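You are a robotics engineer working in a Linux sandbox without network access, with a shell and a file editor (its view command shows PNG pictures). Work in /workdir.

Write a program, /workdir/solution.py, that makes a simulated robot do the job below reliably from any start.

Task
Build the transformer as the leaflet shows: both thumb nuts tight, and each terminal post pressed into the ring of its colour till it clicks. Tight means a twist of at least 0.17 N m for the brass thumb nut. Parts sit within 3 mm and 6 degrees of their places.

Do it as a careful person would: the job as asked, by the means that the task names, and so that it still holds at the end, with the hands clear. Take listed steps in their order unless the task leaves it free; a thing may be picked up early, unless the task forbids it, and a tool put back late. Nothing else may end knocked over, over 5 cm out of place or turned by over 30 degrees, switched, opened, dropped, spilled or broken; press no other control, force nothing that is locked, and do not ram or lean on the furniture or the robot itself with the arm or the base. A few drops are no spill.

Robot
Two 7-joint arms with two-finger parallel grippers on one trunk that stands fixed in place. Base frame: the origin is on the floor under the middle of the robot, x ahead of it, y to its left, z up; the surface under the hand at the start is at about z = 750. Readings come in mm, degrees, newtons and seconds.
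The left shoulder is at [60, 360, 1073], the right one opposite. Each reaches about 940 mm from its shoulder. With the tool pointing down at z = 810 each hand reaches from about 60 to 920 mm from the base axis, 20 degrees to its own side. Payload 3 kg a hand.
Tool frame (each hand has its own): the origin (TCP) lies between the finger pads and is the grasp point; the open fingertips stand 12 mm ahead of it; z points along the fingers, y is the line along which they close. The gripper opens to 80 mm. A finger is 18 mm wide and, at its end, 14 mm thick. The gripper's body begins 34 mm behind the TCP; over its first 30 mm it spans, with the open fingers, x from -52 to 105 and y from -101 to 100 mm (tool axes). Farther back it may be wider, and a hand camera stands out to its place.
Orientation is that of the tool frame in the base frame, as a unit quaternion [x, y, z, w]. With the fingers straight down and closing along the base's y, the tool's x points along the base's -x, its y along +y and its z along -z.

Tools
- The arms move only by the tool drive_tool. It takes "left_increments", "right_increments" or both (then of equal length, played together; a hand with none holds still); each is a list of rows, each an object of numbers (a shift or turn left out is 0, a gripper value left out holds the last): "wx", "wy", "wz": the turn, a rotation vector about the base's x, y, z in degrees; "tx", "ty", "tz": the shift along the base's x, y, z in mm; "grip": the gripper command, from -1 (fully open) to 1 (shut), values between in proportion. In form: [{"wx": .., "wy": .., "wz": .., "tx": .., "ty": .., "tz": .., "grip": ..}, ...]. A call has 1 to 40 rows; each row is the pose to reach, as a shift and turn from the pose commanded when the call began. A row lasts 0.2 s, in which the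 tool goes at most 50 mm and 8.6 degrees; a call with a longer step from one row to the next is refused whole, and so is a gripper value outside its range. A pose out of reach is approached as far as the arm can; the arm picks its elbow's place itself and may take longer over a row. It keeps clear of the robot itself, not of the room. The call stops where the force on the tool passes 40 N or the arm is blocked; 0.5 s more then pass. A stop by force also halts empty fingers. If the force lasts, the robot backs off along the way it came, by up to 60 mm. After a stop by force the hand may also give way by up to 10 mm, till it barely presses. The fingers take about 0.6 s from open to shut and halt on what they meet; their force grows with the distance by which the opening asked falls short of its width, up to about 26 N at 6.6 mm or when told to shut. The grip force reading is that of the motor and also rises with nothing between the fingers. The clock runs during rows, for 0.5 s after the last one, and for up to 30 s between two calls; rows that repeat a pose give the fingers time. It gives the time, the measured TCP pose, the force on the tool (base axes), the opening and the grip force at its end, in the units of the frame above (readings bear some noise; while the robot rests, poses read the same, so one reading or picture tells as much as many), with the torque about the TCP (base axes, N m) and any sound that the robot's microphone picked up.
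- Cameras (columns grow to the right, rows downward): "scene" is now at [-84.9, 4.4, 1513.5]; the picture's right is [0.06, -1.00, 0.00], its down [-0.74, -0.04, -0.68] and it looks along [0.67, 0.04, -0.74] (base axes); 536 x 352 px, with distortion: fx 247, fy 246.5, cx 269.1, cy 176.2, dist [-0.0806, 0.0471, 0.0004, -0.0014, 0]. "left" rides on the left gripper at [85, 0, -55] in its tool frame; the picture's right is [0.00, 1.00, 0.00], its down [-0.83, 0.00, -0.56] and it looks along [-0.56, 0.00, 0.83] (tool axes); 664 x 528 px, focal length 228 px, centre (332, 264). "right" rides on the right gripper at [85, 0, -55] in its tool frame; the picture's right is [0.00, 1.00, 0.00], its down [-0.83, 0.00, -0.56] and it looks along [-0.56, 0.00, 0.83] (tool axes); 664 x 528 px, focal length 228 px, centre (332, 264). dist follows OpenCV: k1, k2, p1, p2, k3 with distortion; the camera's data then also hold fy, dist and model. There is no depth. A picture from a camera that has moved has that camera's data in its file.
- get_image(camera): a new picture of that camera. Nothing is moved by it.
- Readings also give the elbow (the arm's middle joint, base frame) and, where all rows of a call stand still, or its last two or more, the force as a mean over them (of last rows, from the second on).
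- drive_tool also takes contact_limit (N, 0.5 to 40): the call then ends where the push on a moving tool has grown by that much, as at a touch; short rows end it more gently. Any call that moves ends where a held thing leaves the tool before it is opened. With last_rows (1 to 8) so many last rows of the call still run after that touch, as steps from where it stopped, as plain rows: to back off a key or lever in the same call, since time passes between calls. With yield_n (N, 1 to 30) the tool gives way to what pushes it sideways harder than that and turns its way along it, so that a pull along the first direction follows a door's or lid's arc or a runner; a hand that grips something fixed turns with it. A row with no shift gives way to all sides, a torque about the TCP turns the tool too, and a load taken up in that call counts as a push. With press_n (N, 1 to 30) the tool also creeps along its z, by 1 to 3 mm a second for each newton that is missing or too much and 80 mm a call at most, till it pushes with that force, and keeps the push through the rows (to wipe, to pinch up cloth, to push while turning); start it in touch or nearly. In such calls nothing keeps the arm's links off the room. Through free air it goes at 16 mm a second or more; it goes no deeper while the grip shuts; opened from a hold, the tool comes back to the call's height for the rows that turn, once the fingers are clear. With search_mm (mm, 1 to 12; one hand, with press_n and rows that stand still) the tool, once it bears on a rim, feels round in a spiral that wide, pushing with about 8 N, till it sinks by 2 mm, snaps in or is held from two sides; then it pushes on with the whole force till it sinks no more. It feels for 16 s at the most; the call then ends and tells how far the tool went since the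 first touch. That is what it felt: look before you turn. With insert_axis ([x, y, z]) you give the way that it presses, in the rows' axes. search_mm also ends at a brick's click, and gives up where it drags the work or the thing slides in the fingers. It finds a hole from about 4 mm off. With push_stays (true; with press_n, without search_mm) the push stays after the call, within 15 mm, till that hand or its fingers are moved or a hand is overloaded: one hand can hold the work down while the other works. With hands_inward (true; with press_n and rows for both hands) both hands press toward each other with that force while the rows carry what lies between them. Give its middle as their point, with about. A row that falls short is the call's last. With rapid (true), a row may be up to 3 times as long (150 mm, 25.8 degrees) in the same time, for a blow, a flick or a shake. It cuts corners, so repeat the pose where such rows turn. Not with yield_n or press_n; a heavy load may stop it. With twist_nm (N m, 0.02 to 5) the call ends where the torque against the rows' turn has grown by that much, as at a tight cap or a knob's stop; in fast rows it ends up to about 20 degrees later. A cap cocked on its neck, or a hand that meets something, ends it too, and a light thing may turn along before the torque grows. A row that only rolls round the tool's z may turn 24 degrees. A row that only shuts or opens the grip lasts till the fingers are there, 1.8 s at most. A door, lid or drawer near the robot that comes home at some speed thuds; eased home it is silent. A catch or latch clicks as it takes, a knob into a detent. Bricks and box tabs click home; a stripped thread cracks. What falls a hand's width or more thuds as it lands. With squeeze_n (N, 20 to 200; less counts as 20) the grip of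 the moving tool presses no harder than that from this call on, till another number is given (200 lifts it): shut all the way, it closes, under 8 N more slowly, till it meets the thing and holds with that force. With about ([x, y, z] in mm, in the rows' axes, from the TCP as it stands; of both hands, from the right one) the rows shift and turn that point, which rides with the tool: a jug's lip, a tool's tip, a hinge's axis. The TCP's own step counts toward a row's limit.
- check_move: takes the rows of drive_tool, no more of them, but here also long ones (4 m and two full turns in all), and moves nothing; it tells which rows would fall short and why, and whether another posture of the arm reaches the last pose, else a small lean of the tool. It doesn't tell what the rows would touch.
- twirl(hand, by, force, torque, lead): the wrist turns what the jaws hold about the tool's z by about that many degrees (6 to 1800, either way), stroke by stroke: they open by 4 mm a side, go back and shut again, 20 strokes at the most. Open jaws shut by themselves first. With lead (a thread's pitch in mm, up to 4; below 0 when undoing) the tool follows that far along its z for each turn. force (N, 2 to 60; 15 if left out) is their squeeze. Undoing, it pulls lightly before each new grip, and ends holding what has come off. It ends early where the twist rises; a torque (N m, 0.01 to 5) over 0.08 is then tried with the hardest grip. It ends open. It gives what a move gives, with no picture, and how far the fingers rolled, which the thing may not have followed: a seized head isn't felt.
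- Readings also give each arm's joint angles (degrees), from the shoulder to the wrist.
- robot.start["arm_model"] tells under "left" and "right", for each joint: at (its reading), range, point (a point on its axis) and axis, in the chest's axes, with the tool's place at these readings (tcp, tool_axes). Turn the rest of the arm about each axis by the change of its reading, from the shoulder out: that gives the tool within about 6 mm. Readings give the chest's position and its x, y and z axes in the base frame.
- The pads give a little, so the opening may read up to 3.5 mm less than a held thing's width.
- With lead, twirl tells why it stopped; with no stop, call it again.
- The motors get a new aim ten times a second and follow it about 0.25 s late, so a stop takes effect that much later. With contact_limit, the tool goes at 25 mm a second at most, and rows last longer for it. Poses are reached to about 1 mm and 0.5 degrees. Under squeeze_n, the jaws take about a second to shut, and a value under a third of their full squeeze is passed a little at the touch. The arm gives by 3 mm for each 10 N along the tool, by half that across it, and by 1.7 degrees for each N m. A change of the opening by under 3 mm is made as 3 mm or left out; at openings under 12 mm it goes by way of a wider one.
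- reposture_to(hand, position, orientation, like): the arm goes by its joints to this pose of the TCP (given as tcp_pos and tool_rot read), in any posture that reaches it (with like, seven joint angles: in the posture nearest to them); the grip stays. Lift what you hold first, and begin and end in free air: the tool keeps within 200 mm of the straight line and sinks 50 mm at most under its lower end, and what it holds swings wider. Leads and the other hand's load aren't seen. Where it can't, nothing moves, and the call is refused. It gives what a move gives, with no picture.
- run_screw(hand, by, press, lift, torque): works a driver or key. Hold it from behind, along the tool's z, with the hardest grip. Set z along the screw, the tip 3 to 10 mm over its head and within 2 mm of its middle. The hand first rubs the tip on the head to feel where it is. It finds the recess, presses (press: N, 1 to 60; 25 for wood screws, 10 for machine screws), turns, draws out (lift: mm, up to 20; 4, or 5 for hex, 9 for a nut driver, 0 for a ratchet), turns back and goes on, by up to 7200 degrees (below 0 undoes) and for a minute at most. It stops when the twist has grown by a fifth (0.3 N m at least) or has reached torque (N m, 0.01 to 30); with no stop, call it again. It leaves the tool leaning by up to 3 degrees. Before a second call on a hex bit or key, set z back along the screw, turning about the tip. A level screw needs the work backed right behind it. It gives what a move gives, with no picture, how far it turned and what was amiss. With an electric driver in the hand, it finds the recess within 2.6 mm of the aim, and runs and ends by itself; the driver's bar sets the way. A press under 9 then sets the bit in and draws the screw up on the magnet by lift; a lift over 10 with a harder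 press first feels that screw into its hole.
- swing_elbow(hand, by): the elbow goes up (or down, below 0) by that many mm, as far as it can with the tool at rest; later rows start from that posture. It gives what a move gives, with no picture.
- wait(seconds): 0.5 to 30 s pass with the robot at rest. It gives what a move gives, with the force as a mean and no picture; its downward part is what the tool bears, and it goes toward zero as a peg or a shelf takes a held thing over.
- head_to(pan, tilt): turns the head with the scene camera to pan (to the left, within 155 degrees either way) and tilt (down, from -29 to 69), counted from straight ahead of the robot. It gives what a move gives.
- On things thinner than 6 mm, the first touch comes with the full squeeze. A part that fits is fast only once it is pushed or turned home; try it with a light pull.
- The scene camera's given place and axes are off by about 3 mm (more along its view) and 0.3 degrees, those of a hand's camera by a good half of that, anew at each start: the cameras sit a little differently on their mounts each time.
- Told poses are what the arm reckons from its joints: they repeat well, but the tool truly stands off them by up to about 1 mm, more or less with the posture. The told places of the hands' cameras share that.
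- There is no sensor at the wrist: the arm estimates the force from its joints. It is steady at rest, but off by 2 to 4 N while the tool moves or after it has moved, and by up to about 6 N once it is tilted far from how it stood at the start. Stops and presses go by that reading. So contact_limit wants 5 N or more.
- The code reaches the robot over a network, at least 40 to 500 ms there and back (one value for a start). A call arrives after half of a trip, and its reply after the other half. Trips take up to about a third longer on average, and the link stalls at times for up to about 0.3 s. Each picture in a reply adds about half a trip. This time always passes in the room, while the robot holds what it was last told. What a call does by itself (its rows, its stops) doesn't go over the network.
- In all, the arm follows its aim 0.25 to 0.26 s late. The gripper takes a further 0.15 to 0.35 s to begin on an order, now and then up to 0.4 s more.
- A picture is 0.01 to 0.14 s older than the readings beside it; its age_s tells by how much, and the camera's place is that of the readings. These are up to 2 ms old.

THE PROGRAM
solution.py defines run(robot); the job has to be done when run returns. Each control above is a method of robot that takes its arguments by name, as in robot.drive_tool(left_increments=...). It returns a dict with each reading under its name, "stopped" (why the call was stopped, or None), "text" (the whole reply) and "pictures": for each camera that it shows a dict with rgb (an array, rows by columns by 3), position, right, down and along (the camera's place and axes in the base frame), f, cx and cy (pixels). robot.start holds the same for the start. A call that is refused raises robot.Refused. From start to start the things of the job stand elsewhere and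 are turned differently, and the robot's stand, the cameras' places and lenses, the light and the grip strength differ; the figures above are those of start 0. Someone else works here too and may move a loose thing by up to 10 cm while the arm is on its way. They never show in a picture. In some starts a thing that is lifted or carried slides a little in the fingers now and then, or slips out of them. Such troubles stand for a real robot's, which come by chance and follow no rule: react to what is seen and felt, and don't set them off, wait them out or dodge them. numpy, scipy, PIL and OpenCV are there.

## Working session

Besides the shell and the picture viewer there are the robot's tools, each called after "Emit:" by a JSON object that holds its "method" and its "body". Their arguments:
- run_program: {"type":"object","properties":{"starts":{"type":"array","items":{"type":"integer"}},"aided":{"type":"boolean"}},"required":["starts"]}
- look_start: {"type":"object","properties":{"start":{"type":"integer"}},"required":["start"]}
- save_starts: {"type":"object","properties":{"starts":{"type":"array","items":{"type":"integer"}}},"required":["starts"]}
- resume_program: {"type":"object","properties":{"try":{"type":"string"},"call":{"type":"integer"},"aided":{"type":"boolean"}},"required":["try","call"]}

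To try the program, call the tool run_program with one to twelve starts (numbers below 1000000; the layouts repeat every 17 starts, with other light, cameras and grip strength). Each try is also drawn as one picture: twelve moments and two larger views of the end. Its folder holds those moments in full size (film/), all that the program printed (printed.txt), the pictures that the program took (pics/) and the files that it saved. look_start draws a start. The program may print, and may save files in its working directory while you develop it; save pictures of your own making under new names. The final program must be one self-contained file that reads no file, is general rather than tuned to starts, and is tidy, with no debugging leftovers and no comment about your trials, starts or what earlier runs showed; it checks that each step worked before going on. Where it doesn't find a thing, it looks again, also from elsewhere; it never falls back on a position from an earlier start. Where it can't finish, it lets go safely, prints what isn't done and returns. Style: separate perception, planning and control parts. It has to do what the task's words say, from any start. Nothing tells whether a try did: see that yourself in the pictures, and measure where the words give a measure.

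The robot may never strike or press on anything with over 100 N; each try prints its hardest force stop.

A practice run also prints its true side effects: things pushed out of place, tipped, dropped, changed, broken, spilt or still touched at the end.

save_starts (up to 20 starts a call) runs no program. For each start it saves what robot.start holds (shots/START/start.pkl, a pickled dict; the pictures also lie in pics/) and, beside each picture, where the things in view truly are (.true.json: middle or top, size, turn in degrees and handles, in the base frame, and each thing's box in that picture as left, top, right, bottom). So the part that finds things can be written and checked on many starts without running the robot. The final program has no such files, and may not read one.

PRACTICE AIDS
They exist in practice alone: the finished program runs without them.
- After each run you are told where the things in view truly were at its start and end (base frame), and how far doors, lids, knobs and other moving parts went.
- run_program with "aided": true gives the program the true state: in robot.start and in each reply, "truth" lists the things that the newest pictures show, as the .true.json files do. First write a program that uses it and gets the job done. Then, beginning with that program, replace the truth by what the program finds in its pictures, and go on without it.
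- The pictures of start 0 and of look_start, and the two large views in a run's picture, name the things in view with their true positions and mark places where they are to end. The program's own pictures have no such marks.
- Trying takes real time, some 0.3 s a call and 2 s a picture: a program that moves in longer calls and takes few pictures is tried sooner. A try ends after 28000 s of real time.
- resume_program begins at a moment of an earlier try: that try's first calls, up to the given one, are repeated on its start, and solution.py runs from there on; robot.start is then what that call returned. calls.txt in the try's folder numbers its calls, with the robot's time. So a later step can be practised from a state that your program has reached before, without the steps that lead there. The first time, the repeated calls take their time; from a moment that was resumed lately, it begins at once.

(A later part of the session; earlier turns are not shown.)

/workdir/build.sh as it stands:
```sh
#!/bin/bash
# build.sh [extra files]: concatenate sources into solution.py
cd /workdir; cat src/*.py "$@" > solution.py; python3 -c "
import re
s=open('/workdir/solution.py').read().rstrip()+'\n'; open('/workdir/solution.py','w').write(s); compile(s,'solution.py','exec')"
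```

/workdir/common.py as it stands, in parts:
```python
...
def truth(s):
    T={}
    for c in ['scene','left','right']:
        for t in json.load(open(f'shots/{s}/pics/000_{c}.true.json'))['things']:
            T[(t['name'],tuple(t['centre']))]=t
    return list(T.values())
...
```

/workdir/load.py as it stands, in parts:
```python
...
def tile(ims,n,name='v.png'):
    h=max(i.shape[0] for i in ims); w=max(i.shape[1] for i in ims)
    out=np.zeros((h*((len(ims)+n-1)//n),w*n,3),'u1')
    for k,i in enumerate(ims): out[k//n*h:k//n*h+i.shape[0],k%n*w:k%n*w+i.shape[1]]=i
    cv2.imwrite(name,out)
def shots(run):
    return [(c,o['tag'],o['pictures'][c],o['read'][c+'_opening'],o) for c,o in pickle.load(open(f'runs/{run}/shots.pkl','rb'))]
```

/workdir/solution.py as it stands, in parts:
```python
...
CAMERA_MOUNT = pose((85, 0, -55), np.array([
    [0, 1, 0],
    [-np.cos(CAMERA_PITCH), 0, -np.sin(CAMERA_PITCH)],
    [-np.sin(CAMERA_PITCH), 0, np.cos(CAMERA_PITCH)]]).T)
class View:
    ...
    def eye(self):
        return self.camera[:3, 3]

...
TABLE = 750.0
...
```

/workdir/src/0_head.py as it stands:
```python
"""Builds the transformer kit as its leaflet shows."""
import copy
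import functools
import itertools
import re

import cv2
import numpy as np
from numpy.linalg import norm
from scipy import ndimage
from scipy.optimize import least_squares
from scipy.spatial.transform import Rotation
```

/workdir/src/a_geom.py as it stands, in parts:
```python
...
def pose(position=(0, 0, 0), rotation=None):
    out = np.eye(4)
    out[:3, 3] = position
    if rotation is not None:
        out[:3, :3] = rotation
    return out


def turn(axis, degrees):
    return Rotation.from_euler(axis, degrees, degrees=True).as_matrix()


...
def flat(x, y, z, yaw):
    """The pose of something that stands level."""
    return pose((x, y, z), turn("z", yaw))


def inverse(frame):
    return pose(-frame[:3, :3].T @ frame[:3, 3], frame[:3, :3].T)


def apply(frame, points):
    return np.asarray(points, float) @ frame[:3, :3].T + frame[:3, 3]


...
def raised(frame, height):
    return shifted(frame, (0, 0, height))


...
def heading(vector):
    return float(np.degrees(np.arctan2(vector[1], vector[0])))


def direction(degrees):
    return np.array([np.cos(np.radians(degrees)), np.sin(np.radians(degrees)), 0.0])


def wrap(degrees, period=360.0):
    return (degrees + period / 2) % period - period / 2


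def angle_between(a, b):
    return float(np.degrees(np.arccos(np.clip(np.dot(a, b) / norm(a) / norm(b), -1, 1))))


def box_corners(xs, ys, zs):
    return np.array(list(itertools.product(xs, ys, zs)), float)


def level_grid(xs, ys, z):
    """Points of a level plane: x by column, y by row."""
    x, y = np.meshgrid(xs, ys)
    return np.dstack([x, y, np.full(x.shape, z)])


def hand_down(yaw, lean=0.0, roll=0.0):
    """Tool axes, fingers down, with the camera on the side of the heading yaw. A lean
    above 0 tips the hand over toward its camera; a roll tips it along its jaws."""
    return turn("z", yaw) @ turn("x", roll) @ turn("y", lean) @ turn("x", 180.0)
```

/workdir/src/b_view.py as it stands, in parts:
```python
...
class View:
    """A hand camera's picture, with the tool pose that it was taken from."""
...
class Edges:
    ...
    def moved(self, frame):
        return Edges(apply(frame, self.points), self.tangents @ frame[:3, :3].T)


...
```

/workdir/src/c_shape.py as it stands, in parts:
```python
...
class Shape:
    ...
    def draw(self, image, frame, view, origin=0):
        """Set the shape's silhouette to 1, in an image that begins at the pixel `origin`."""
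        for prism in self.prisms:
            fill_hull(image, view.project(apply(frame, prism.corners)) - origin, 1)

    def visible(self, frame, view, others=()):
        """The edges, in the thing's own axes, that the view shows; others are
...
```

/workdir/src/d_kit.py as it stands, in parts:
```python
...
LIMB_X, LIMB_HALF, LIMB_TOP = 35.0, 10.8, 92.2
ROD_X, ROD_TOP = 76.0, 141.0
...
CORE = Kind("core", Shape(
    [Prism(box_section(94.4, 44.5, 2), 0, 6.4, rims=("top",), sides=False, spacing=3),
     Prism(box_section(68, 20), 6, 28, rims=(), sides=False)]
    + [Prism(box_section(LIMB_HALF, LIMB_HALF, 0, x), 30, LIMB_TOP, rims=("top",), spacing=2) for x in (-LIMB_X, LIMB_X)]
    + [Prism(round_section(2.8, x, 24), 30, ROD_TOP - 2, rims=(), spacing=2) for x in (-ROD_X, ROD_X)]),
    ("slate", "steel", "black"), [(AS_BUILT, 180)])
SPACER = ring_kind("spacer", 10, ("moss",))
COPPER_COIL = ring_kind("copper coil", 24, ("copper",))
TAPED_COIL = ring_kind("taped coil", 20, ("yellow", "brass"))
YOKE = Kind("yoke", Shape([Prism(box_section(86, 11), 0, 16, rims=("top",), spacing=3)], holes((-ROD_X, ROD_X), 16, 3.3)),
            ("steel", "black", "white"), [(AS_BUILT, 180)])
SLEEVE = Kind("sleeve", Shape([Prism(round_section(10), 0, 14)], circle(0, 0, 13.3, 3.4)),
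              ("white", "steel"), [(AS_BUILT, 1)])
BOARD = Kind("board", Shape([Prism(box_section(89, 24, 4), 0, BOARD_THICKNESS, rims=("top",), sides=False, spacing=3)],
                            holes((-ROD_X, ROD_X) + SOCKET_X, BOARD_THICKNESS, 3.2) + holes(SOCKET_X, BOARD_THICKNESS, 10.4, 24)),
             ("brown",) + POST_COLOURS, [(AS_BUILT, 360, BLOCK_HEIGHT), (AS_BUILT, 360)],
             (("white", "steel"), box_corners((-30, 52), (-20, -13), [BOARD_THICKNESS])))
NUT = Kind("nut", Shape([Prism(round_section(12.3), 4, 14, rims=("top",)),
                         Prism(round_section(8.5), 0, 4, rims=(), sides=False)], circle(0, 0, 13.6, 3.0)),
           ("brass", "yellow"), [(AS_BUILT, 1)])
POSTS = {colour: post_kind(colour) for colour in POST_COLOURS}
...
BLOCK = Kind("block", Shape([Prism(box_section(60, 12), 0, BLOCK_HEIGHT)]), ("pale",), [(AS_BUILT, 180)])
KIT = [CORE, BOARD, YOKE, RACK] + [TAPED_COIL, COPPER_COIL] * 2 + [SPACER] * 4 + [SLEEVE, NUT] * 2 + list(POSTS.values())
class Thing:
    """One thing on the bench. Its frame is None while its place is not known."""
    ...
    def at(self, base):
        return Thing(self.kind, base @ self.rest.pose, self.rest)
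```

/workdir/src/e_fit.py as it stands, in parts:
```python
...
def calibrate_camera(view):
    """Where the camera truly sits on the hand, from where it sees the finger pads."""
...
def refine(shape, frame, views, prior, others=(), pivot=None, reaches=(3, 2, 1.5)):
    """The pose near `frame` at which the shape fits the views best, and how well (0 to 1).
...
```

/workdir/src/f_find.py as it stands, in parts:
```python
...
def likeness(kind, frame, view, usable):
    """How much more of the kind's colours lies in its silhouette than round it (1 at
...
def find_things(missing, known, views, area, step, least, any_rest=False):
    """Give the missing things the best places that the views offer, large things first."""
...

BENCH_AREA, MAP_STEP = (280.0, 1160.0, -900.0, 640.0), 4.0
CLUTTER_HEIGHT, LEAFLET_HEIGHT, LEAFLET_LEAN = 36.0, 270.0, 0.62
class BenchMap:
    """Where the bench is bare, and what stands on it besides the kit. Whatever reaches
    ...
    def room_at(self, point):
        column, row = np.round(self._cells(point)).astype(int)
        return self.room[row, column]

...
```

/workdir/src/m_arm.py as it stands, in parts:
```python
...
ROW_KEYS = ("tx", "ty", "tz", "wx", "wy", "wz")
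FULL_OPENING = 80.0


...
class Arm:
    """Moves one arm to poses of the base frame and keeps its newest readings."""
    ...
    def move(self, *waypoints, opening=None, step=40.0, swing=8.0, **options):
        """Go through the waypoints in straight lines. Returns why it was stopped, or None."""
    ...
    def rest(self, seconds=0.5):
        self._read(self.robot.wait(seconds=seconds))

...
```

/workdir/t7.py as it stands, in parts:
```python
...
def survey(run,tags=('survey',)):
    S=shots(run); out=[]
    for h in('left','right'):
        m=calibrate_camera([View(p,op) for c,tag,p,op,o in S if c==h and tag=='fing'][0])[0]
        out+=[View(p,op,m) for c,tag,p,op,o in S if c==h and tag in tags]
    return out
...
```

```bash
cd /workdir && cat > t11.py <<'E'
from t7 import *
ims=[]
for s in(2,9):
    S=shots(f'005_start{s}')
    for h in('left','right'):
        print(s,h,[(lambda r:((inverse(CAMERA_MOUNT)@r[0])[:3,3],round(r[1],2)))(calibrate_camera(View(p,op))) for c,tag,p,op,o in S if c==h and tag=='fing'])
    V=survey(f'005_start{s}',('survey','core'))
    for name,k in(('transformer core',CORE),('core yoke',YOKE)):
        t=[u for u in truth(s) if u['name']==name][0]; T=flat(*t['centre'][:2],750,t['yaw']); print(t['centre'],t['yaw'])
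        for v in sorted(V,key=lambda v:norm(v.eye-T[:3,3]))[:5]:
            F,sup=refine(k.shape,T,[v],(4,4,.6,.01,.01,6),reaches=(5,3,2,1.5)); print('  ',v.eye,F[:3,3]-T[:3,3],round(heading(F[:,0]),1),round(sup,2),np.array(likeness(k,F,v,v.free)))
            if k is CORE and len(ims)%4<4 and v.eye[2]>1030 and sum(1 for i in ims)<(4 if s==2 else 8): ims.append(draw(v,[k.shape.visible(F,v).moved(F)],size=400))
tile(ims,4)
E
python3 t11.py
```

```text
2 left [(array([ 2.16, -1.47, -1.42]), 1.0), (array([ 2.16, -1.48, -1.45]), 1.0), (array([ 2.2 , -1.48, -1.28]), 0.97)]
2 right [(array([-2.35, -1.15, -1.68]), 1.0), (array([-2.41, -1.17, -1.71]), 1.0), (array([-2.45, -1.19, -1.75]), 1.0)]
[645.0, 17.0, 820.0] -97.0
   [452.74  17.96 912.76] [ 1.1  -0.34  0.04] -97.4 0.87 [0.76 0.96]
   [452.37  15.05 913.67] [ 0.77 -1.11  0.28] -97.2 0.79 [0.74 0.97]
   [ 603.68   92.11 1004.46] [ 0.77 -0.64  0.63] -97.4 0.75 [0.94 1.  ]
   [ 558.09   17.96 1004.66] [ 1.13 -0.55  0.42] -97.3 0.82 [0.94 1.  ]
   [ 603.98  -59.12 1005.34] [ 0.3  -1.54  0.66] -97.3 0.68 [0.91 1.  ]
[752.0, 31.0, 758.0] -89.0
   [ 603.68   92.11 1004.46] [-0.43 -1.33 -0.09] -88.7 0.94 [0.88 1.  ]
   [ 599.52   91.77 1005.64] [-0.59 -0.99  0.11] -88.6 0.86 [0.92 1.  ]
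   [ 603.98  -59.12 1005.34] [ 0.02 -1.76 -0.11] -88.6 0.83 [0.94 1.  ]
   [ 599.93  -58.66 1005.25] [-0.09 -0.05 -0.03] -88.9 0.93 [0.9 1. ]
   [ 653.29  132.16 1034.86] [ 0.03 -0.24  0.01] -88.6 0.85 [0.89 1.  ]
9 left [(array([-0.26,  0.11,  0.32]), 1.0), (array([-0.32,  0.05,  0.16]), 1.0), (array([-0.34,  0.03,  0.15]), 1.0)]
9 right [(array([ 0.13, -0.65,  2.  ]), 1.0), (array([ 0.19, -0.7 ,  1.86]), 1.0), (array([ 0.2 , -0.68,  1.96]), 1.0)]
[646.0, -30.0, 820.0] -89.0
   [457.49 -30.36 911.22] [1.76 0.08 0.69] -89.3 0.87 [0.77 0.96]
   [455.23 -30.66 912.54] [ 0.29  0.88 -0.98] -89.3 0.84 [0.78 0.96]
   [ 603.99 -103.03 1002.18] [1.11 0.97 0.58] -89.2 0.82 [0.95 1.  ]
   [ 561.79  -30.56 1002.68] [1.76 0.05 1.56] -89.3 0.83 [0.93 1.  ]
   [ 604.61   42.86 1003.28] [ 1.02 -0.24  0.71] -89.3 0.82 [0.94 1.  ]
[784.0, -29.0, 758.0] -89.0
   [ 603.99 -103.03 1002.18] [-0.46  0.82  0.07] -89.4 0.95 [0.84 1.  ]
   [ 604.61   42.86 1003.28] [ 0.05 -0.17  0.06] -89.0 0.95 [0.79 1.  ]
   [ 603.41   42.83 1003.5 ] [-3.62 -0.47 -0.05] -89.1 0.85 [0.75 1.  ]
   [ 603.06 -104.1  1003.6 ] [-3.45  0.77 -0.03] -89.3 0.86 [0.85 1.  ]
   [ 655.69 -150.36 1032.28] [0.98 1.03 0.37] -89.4 0.94 [0.83 1.  ]Traceback (most recent call last):
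  File "/workdir/t11.py", line 13, in <module>
    tile(ims,4)
    ~~~~^^^^^^^
  File "/workdir/load.py", line 15, in tile
    h=max(i.shape[0] for i in ims); w=max(i.shape[1] for i in ims)
ValueError: max() iterable argument is empty
```

View /workdir/v.png

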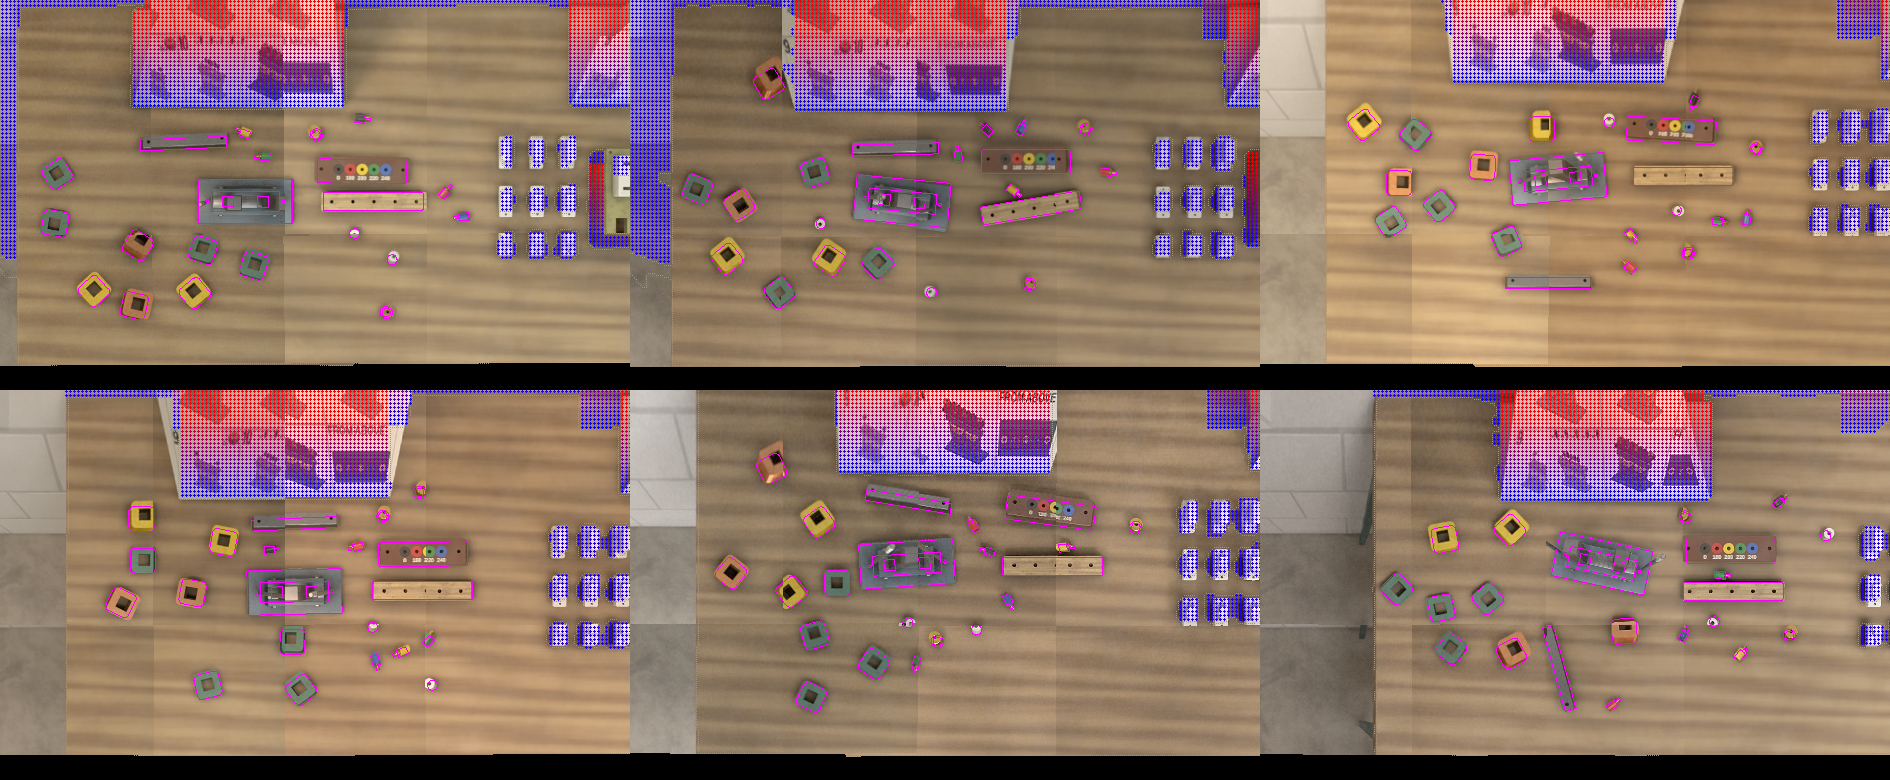

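```bash
cd /workdir && cat > src/g_body.py <<'E'
# ----------------------------------------------------------------------------
# Planning: what the arm reaches and what the hand clears
# ----------------------------------------------------------------------------

UPPER_ARM, FOREARM, FOREARM_KINK, WRIST_OFFSET, HAND_LENGTH = 326.6, 392.8, 12.1, 88.0, 207.2
FULL_OPENING, PAD_MIDDLE, FINGERTIP, PALM = 80.0, 3.5, 12.0, 34.0
UP = np.array([0.0, 0.0, 1.0])


def square_to(vector, axis):
    vector = vector - axis * (vector @ axis)
    return vector / max(norm(vector), 1e-9)


class Posture:
    """How an arm (side 1: left, -1: right) stands, elbow up, with its tool at a pose."""

    def __init__(self, side, tool):
        shoulder, axis = np.array([60.0, side * 360.0, 1073.0]), tool[:3, 2]
        self.wrist = flange = tool[:3, 3] - HAND_LENGTH * axis
        for _ in range(4):
            self.stretch = norm(self.wrist - shoulder)
            along = (self.wrist - shoulder) / self.stretch
            cosine = (self.stretch ** 2 + FOREARM ** 2 - UPPER_ARM ** 2) / (2 * self.stretch * FOREARM)
            rise = np.arccos(min(cosine, 1.0)) + np.radians(FOREARM_KINK)
            back = square_to(UP, along) * np.sin(rise) - along * np.cos(rise)
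            offset = square_to(back, axis)
            self.wrist = flange + WRIST_OFFSET * offset
        self.bend = angle_between(back, -axis)
        self.roll = wrap(side * heading(offset @ tool[:3, :3]) + 45) - 45
        self.yaw = 180 + heading(flange - shoulder) + side * self.roll

    @property
    def strain(self):
        """0 well within the arm's range, rising toward its limits and infinite beyond."""
        rooms = np.array([(714 - self.stretch) / 35, (self.stretch - 280) / 50, (self.bend - 12) / 25,
                          (118 - self.roll) / 20, (self.roll + 205) / 60])
        return np.inf if rooms.min() < 0 else float(25 * np.sum(np.maximum(1 - rooms, 0) ** 2))


def solid(xs, ys, zs, margin, pitch=0.0):
    """A box in tool axes, as its frame, its half sizes and the room that it wants."""
    corners = box_corners(xs, ys, zs)
    return pose(corners.mean(axis=0), turn("y", pitch)), np.ptp(corners, axis=0) / 2, margin


@functools.lru_cache(None)
def hand_solids(opening):
    solids = [solid((-20, 20), (-95, 95), (-44, -PALM), 2.5), solid((-22, 22), (-102, 102), (-112, -42), 4),
              solid((-52, -20), (-19, 19), (-85, -44), 3), solid((79, 106), (-14, 14), (-80, -54), 4, -34),
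              solid((26, 89), (-12, 12), (-92, -80), 1, -23), solid((-48, 48), (-48, 48), (-270, -112), 12)]
    for side in (-1, 1):
        for near, far, zs in ((0, 14, (-6, FINGERTIP)), (2, 21, (-20, -6)), (4, 28, (-PALM, -20))):
            solids.append(solid((-9, 9), (side * (opening / 2 + near), side * (opening / 2 + far)), zs, 1.2))
    frames, halves, margins = map(np.array, zip(*solids))
    corners = np.array([apply(frame, half * box_corners(*[(-1, 1)] * 3)) for frame, half in zip(frames, halves)])
    return frames, halves, margins, corners


def clearances(tool, opening, wrist, points):
    """The spare room (mm) between the hand and these points, and between it and the bench."""
    frames, halves, margins, corners = hand_solids(round(opening))
    bench = min(np.min(apply(tool, corners)[..., 2].min(axis=1) - margins), wrist[2] - 85) - TABLE
    local = apply(inverse(tool), points)
    local = local[np.all(abs(local - (25, 0, -125)) < (120, 135, 170), axis=1)]
    outside = np.maximum(abs((local - frames[:, None, :3, 3]) @ frames[:, :3, :3]) - halves[:, None], 0)
    hand = np.min(np.sqrt(np.min(np.sum(outside ** 2, axis=2), axis=1, initial=900)) - margins)
    return min(hand, np.sqrt(np.min(np.sum((points - wrist) ** 2, axis=1), initial=1e6)) - 85), bench


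def gap_to(shape, frame, points):
    """How near these points come to the box round a shape."""
    low, high = shape.corners.min(axis=0), shape.corners.max(axis=0)
    local = apply(inverse(frame), points)
    return float(np.sqrt(np.min(np.sum((local - np.clip(local, low, high)) ** 2, axis=1), initial=1e6)))


def surfaces(things):
    return np.vstack([np.zeros((0, 3))] + [apply(thing.frame, thing.kind.shape.surface) for thing in things])


def near(points, centre, radius):
    return points[np.sum((points[:, :2] - centre[:2]) ** 2, axis=1) < radius ** 2]


def pose_cost(side, tool, opening, points):
    """How awkward a pose is for an arm; infinite if it is out of reach or hits something."""
    posture = Posture(side, tool)
    if posture.strain == np.inf:
        return np.inf
    room, bench = clearances(tool, opening, posture.wrist, points)
    return np.inf if min(room, bench) < 0 else posture.strain + 0.6 * max(6 - room, 0) ** 2


def sweep(side, start, end):
    """Poses from start to end, turning the way round that the wrist allows."""
    ends = []
    for tool in (start, end):
        yaw, roll, lean = Rotation.from_matrix(tool[:3, :3] @ turn("x", 180)).as_euler("ZXY", degrees=True)
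        expected = Posture(side, tool).yaw
        ends.append(np.r_[tool[:3, 3], expected + wrap(yaw - expected), lean, roll])
    change = ends[1] - ends[0]
    count = int(max(norm(change[:3]) / 40, norm(change[3:]) / 8)) + 1
    return [pose(step[:3], hand_down(*step[3:])) for step in np.linspace(*ends, count + 1)[1:]]


def route(side, start, end, opening, points, load=None):
    """Waypoints up, across and down, as low as is safe. A load is (shape, hold)."""
    def is_safe(tool):
        posture, close = Posture(side, tool), near(points, tool[:3, 3], 330)
        room, bench = clearances(tool, opening, posture.wrist, close)
        if load:
            room = min(room, gap_to(load[0], tool @ load[1], close))
        return posture.stretch < 716 and posture.bend > 8 and room > 10 and bench > 40

    def at_least(tool, height):
        return raised(tool, max(height - tool[2, 3], 0))

    for detour in ([], [pose((480, side * 200, 0), hand_down(180))]):
        for height in TABLE + np.array((70, 110, 150, 190, 230, 280, 330)):
            stops = [at_least(tool, height) for tool in [start] + detour + [end]]
            across = [tool for one, other in zip(stops, stops[1:]) for tool in sweep(side, one, other)]
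            if all(map(is_safe, across)):
                return stops[:1] + across + [end]
    return None


E
cat > src/h_plan.py <<'E'
# ----------------------------------------------------------------------------
# Planning: the leaflet's steps, and how to get each part to its seat
# ----------------------------------------------------------------------------

PAD_HEIGHTS = {COPPER_COIL: 21.0, TAPED_COIL: 15.0, YOKE: 10.5, SLEEVE: 11.5, NUT: 11.5, BOARD: 7.5}
POST_LEAN, POST_DEPTH = 50.0, 5.0
BALANCED = 20.0


class Grip:
    """A way to take a thing as it lies. The hand's yaw is counted from the thing's own; a
    skewed thing turns square as the jaws shut; along is how far off its middle it is taken."""

    def __init__(self, kind, rest, yaw, lean=0.0, skew=0.0, along=0.0, gap=7.0):
        corners = apply(rest.pose, kind.shape.corners)
        jaws = direction(yaw + 90)
        across = corners @ jaws
        self.yaw, self.lean, self.skew, self.along = yaw, lean, skew, along
        self.width = float(np.ptp(across))
        self.opening = min(2 * gap + np.ptp(corners @ direction(yaw + skew + 90)), FULL_OPENING)
        rotation = hand_down(yaw, lean)
        lowest = 1.5 + abs(rotation[2]) @ (9, 0, FINGERTIP - PAD_MIDDLE)
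        height = max(lowest, rest.lift + PAD_HEIGHTS.get(kind, 0) * rest.upright)
        pads = jaws * (across.max() + across.min()) / 2 + (along, 0, height)
        self.square = pose(pads - PAD_MIDDLE * rotation[:, 2], rotation)
        self.tool = flat(0, 0, 0, skew) @ self.square
        self.hold = inverse(self.square) @ rest.pose
        self.cost = abs(lean) * (0.5 if lean > 0 else 0.25) + 0.6 * abs(skew) + 3 * (7 - gap) + 0.5 * min(abs(along), BALANCED)


@functools.lru_cache(None)
def fitting_grips(kind, rest):
    """The grips from which a thing can go straight to its seat."""
    if kind in POSTS.values():
        return [Grip(kind, rest, 180, -POST_LEAN)] if not rest.upright else []
    if not rest.upright:
        return []
    yaws = range(0, 360, {1: 15, 90: 90}.get(rest.period, 180))
    return [Grip(kind, rest, yaw, along=along, gap=gap) for yaw in yaws for gap in (7, 3.5)
            for along in ((0, -10, 10) if kind in (YOKE, BOARD) else (0,))]


@functools.lru_cache(None)
def moving_grips(kind, rest):
    """All grips by which a thing can be lifted or dragged."""
    is_long = kind in (YOKE, BOARD)
    yaws = range(0, 360, 15 if rest.period == 1 else 180 if is_long else 90)
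    skews = (0,) if rest.period == 1 else (0, -8, 8) if is_long else (0, -15, 15, -28, 28)
    alongs = (0, -BALANCED, BALANCED, -50, 50, -65, 65, -78, 78) if is_long else (0,)
    grips = [Grip(kind, rest, *way) for way in itertools.product(yaws, (0, -15, 15, -30, 28, -45), skews, alongs, (7, 3.5))]
    if kind in POSTS.values():
        grips = [grip for grip in grips if grip.yaw % 180 == 0 or grip.skew == grip.lean == 0]
        for grip in grips:
            grip.cost += 25 * (grip.yaw % 180 != 0)
    return grips


class Seat:
    """Where a part belongs, in the axes of the core (for a post: of the board), and the
    height at which it meets the limb, rod or hole that guides it there."""

    def __init__(self, kind, x, height, entry):
        self.kind, self.x, self.height, self.entry = kind, x, height, entry
        self.on_limb, self.on_board = entry == LIMB_TOP, kind in POSTS.values()
        self.part = None

    def lowest(self, hold):
        """How far down the hand takes the part before it lets go."""
        if self.on_board:
            return self.entry - POST_DEPTH
        return max(self.height, LIMB_TOP + 3.5 - PALM - hold[2, 3]) if self.on_limb else self.height

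    def tool(self, support, hold, yaw, height):
        return support @ flat(self.x, 0, height, yaw) @ inverse(hold)

    def yaws(self, hold):
        """The turns of the part at which the hand may put it on."""
        if self.on_limb:
            return [yaw for yaw in range(0, 360, 90) if self.tool(np.eye(4), hold, yaw, 0)[0, 0] * self.x > 0.9 * LIMB_X]
        return {YOKE: (0, 180), BOARD: (0,)}.get(self.kind, range(0, 360, 15))


def leaflet_seats():
    """Steps 2 to 9 of the leaflet, in their order."""
    seats, height = [], 28.0
    for kind, xs, entry in ([(kind, (-LIMB_X, LIMB_X), LIMB_TOP) for kind in (SPACER, COPPER_COIL, SPACER, TAPED_COIL)]
                            + [(YOKE, (0,), ROD_TOP), (SLEEVE, (-ROD_X, ROD_X), ROD_TOP),
                               (BOARD, (0,), ROD_TOP), (NUT, (-ROD_X, ROD_X), ROD_TOP)]):
        seats += [Seat(kind, x, height, entry) for x in xs]
        height += kind.shape.corners[:, 2].max()
    return seats


class Plan:
    """One arm takes a thing by a grip, and then does one of three things: puts it on its
    seat at the turn `yaw`, sets it down at `spot`, or drags it through the poses `trail`."""

    def __init__(self, cost, side, thing, grip, yaw=None, spot=None, trail=None):
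        self.cost, self.side, self.thing, self.grip = cost, side, thing, grip
        self.yaw, self.spot, self.trail = yaw, spot, trail


def cheapest(plans):
    return min((plan for plan in plans if plan and plan.cost < np.inf), key=lambda plan: plan.cost, default=None)


class Planner:
    """Plans for one thing and one seat, with all else standing where it is."""

    def __init__(self, world, thing, seat, penalties):
        self.world, self.thing, self.seat, self.penalties = world, thing, seat, penalties
        self.points = world.obstacles(but=thing)
        self.seatings = {}

    def picks(self, thing, grips, limit=np.inf):
        """The plans to pick a thing up that work, best first."""
        base, plans = thing.base, []
        points = np.vstack([near(self.points, base[:3, 3], 400), surfaces([thing])])
        for grip in sorted(grips, key=lambda grip: grip.cost):
            if len(plans) >= limit and grip.cost > sorted(plan.cost for plan in plans)[limit - 1]:
                break
            for side in (1, -1):
                cost = pose_cost(side, base @ grip.tool, grip.opening, points)
                if cost < np.inf and Posture(side, raised(base @ grip.tool, 80)).stretch < 716:
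                    plans.append(Plan(cost + grip.cost + self.penalties.get((side, grip), 0), side, thing, grip))
        return sorted(plans, key=lambda plan: plan.cost)

    def seating(self, side, hold, width):
        """The cost of the best way for this arm to seat the part so held, and its turn."""
        seat, support = self.seat, self.world.support(self.seat)
        points = near(self.points, support[:3, 3], 400)

        def cost(yaw):
            tool = seat.tool(support, hold, yaw, seat.lowest(hold))
            if Posture(side, raised(tool, 90)).stretch > 716:
                return np.inf
            ease = abs(Posture(side, tool).roll + 20) / 6 if seat.kind in (SLEEVE, NUT) else 0
            return pose_cost(side, tool, width + 7, points[:0] if seat.on_limb else points) + ease

        best = min(((cost(yaw), yaw) for yaw in seat.yaws(hold)), default=(np.inf, None))
        return best[0] + self.penalties.get((side, seat), 0), best[1]

    def direct(self, thing):
        plans = self.picks(thing, fitting_grips(thing.kind, thing.rest))
        for plan in plans:
            key = plan.side, plan.grip.yaw * (thing.rest.period > 1), plan.grip.along
            if key not in self.seatings:
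                self.seatings[key] = self.seating(plan.side, plan.grip.hold, plan.grip.width)
            plan.cost += self.seatings[key][0]
        return cheapest(plans)

    def spots(self, side, grip, avoid=()):
        """(cost, base) of free spots where this arm can set the thing down, roomiest first."""
        thing, bench = self.thing, self.world.bench
        grid = level_grid(np.arange(390.0, 640, 25), np.arange(-425.0, 426, 25), TABLE).reshape(-1, 3)
        standing = np.vstack([self.points[::3]] + list(avoid))
        room = np.minimum(KDTree(standing[:, :2]).query(grid[:, :2])[0], [bench.room_at(point) for point in grid])
        room -= thing.kind.shape.radius * (0.6 if thing.kind in (YOKE, BOARD) else 1)
        costs = (0.5 * np.maximum(75 - room, 0) + 0.02 * norm(grid - thing.middle, axis=1)
                 + 0.04 * norm(grid - self.world.core.middle, axis=1))
        taken = []
        for index in np.argsort(costs):
            if room[index] < 15 or any(norm(grid[index] - other) < 55 for other in taken):
                continue
            taken.append(grid[index])
            points = near(standing, grid[index], 400), near(self.points, grid[index], 400)
            for yaw in range(0, 360, 15):
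                base = flat(*grid[index], yaw)
                if gap_to(thing.kind.shape, base @ thing.rest.pose, points[0]) > 12:
                    cost = pose_cost(side, base @ grip.square, grip.opening, points[1])
                    if cost < np.inf:
                        yield costs[index] + cost, base
            yield None

    def transfer(self, avoid=None):
        """Set the thing down where it can be taken to its seat or, with avoid, out of the way."""
        thing = self.thing
        picks = self.picks(thing, [grip for grip in moving_grips(thing.kind, thing.rest) if abs(grip.along) <= BALANCED], 3)
        for pick in picks[:3]:
            plans, tried = [], 0
            for spot in self.spots(pick.side, pick.grip, avoid or ()):
                if spot is None:
                    tried += 1
                    if tried >= 25 or tried >= 3 and plans:
                        break
                elif not plans or pick.cost + spot[0] < cheapest(plans).cost:
                    after = pick if avoid else self.direct(thing.at(spot[1]))
                    if after:
                        plans.append(Plan(pick.cost + spot[0] + after.cost + 40, pick.side, thing, pick.grip, spot=spot[1]))
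            if plans:
                return cheapest(plans)
        return None

    def drag(self):
        """Slide a long thing by one end till its middle can be got at."""
        thing = self.thing
        grips = moving_grips(thing.kind, thing.rest)
        balanced = [grip for grip in grips if grip.along == 0 and grip.skew == 0 and grip.opening > grip.width + 10]
        picks = self.picks(thing, [grip for grip in grips if abs(grip.along) > BALANCED and not grip.skew])
        picks = list({(pick.side, pick.grip.along > 0): pick for pick in picks[::-1]}.values())
        plans = []
        for pick in picks:
            points, end = near(self.points, thing.middle, 600), np.sign(pick.grip.along)
            for bearing, swing in itertools.product(range(-60, 61, 15), (0, -12, 12, -25, 25)):
                trail, cost = [], pick.cost + 0.1 * abs(bearing) + 0.2 * abs(swing) + 60
                for length in range(15, 241, 15):
                    shift = (pick.grip.along, 0, 0) + end * length * direction(bearing)
                    base = thing.base @ flat(*shift, swing * length / 100) @ flat(-pick.grip.along, 0, 0, 0)
                    trail.append(base)
                    if (gap_to(thing.kind.shape, base @ thing.rest.pose, points) < 6
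                            or pose_cost(pick.side, base @ pick.grip.tool, pick.grip.opening, points) == np.inf):
                        break
                    if length % 45 == 0 and (not plans or cost + 0.1 * length < cheapest(plans).cost):
                        after = cheapest(self.picks(thing.at(base), balanced, 1))
                        if after:
                            plans.append(Plan(cost + 0.1 * length + 2 * after.cost, pick.side, thing, pick.grip, trail=list(trail)))
        return cheapest(plans)

    def best(self):
        plan = self.direct(self.thing)
        if not plan or plan.cost > 45:
            plan = cheapest([plan, self.transfer()])
        if not plan and self.thing.kind in (YOKE, BOARD):
            plan = self.drag()
        return plan


E
cat > src/fz_world.py <<'E'
class World:
    """What is known of the bench and of the things on it."""

    def __init__(self):
        self.things = [Thing(kind) for kind in KIT]
        self.core, self.board = self.of_kind(CORE)[0], self.of_kind(BOARD)[0]
        self.fixtures, self.bench = [], None

    def of_kind(self, kind):
        return [thing for thing in self.things if thing.kind is kind]

    def known(self, but=None):
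        return [thing for thing in self.things + self.fixtures if thing.frame is not None and thing is not but]

    def built(self, but=None):
        return [thing for thing in self.known(but) if thing is self.core or thing.seat is not None]

    def loose(self, but=None):
        return [thing for thing in self.things if thing.seat is None and thing not in (self.core, but)]

    def obstacles(self, but=None):
        return np.vstack([surfaces(self.known(but)), self.bench.points])

    def support(self, seat):
        return (self.board if seat.on_board else self.core).frame

    def move_core(self, frame):
        """Set the core's frame, its x to the robot's right, and take along what sits on it."""
        self.core.frame = frame if frame[1, 0] < 0 else frame @ flat(0, 0, 0, 180)
        for thing in self.built(but=self.core):
            thing.frame = self.core.frame @ thing.seat

    def build_in(self, thing, frame):
        thing.frame, thing.seat = frame, inverse(self.core.frame) @ frame

    def survey(self, views):
        """Find all that is missing, and map the rest of the bench."""
        missing = [thing for thing in self.things if thing.frame is None]
        find_things(missing, self.known(), views, SURVEY_AREA, 2.0, 0.45)
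        if self.board.frame is not None and self.board.rest.lift and not self.fixtures:
            self.fixtures.append(Thing(BLOCK, self.board.base, BLOCK.rests[0]))
        if self.core.frame is not None:
            self.move_core(self.core.frame)
        self.bench = BenchMap(views, self.known())


E
python3 - <<'E'
s=open('/workdir/src/0_head.py').read().replace("from scipy.spatial.transform","from scipy.spatial import KDTree\nfrom scipy.spatial.transform")
open('/workdir/src/0_head.py','w').write(s)
s=open('/workdir/src/f_find.py').read().replace("BENCH_AREA, MAP_STEP","SURVEY_AREA = (300.0, 1040.0, -700.0, 560.0)\nBENCH_AREA, MAP_STEP")
open('/workdir/src/f_find.py','w').write(s)
s=open('/workdir/src/m_arm.py').read().replace("FULL_OPENING = 80.0\n","")
open('/workdir/src/m_arm.py','w').write(s)
E
cat > xs.py <<'E'
import pickle
def run(robot):
    arms={n:Arm(robot,n) for n in('left','right')}; out=[]
    def snap(a,tag):
        p=robot.get_image(camera=a.name)['pictures'][a.name]
        out.append((a.name,dict(tag=tag,pictures={a.name:p},read={a.name+'_opening':a.opening})))
    for a in arms.values():
        a.move(pose((450,a.side*400,1050),hand_down(180)))
    for a in arms.values():
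        snap(a,'fing')
        for x,y in ((500,380),(760,380),(740,110),(500,110)) if a.side>0 else ((500,-440),(760,-440),(740,-160),(500,-160)):
            a.move(pose((x,y,980),hand_down(180))); snap(a,'survey')
        a.move(pose((450,a.side*400,1050),hand_down(180)))
    pickle.dump(out,open('shots.pkl','wb'))
E
./build.sh xs.py
```

```text
Traceback (most recent call last):
  File "<string>", line 3, in <module>
    s=open('/workdir/solution.py').read().rstrip()+'\n'; open('/workdir/solution.py','w').write(s); compile(s,'solution.py','exec')
                                                                                                    ~~~~~~~^^^^^^^^^^^^^^^^^^^^^^^^
  File "solution.py", line 689
    self.grid = area_grid(SURVEY_AREA = (300.0, 1040.0, -700.0, 560.0)
                                        ^^^^^^^^^^^^^^^^^^^^^^^^^^^^^^
SyntaxError: invalid syntax. Perhaps you forgot a comma?
```

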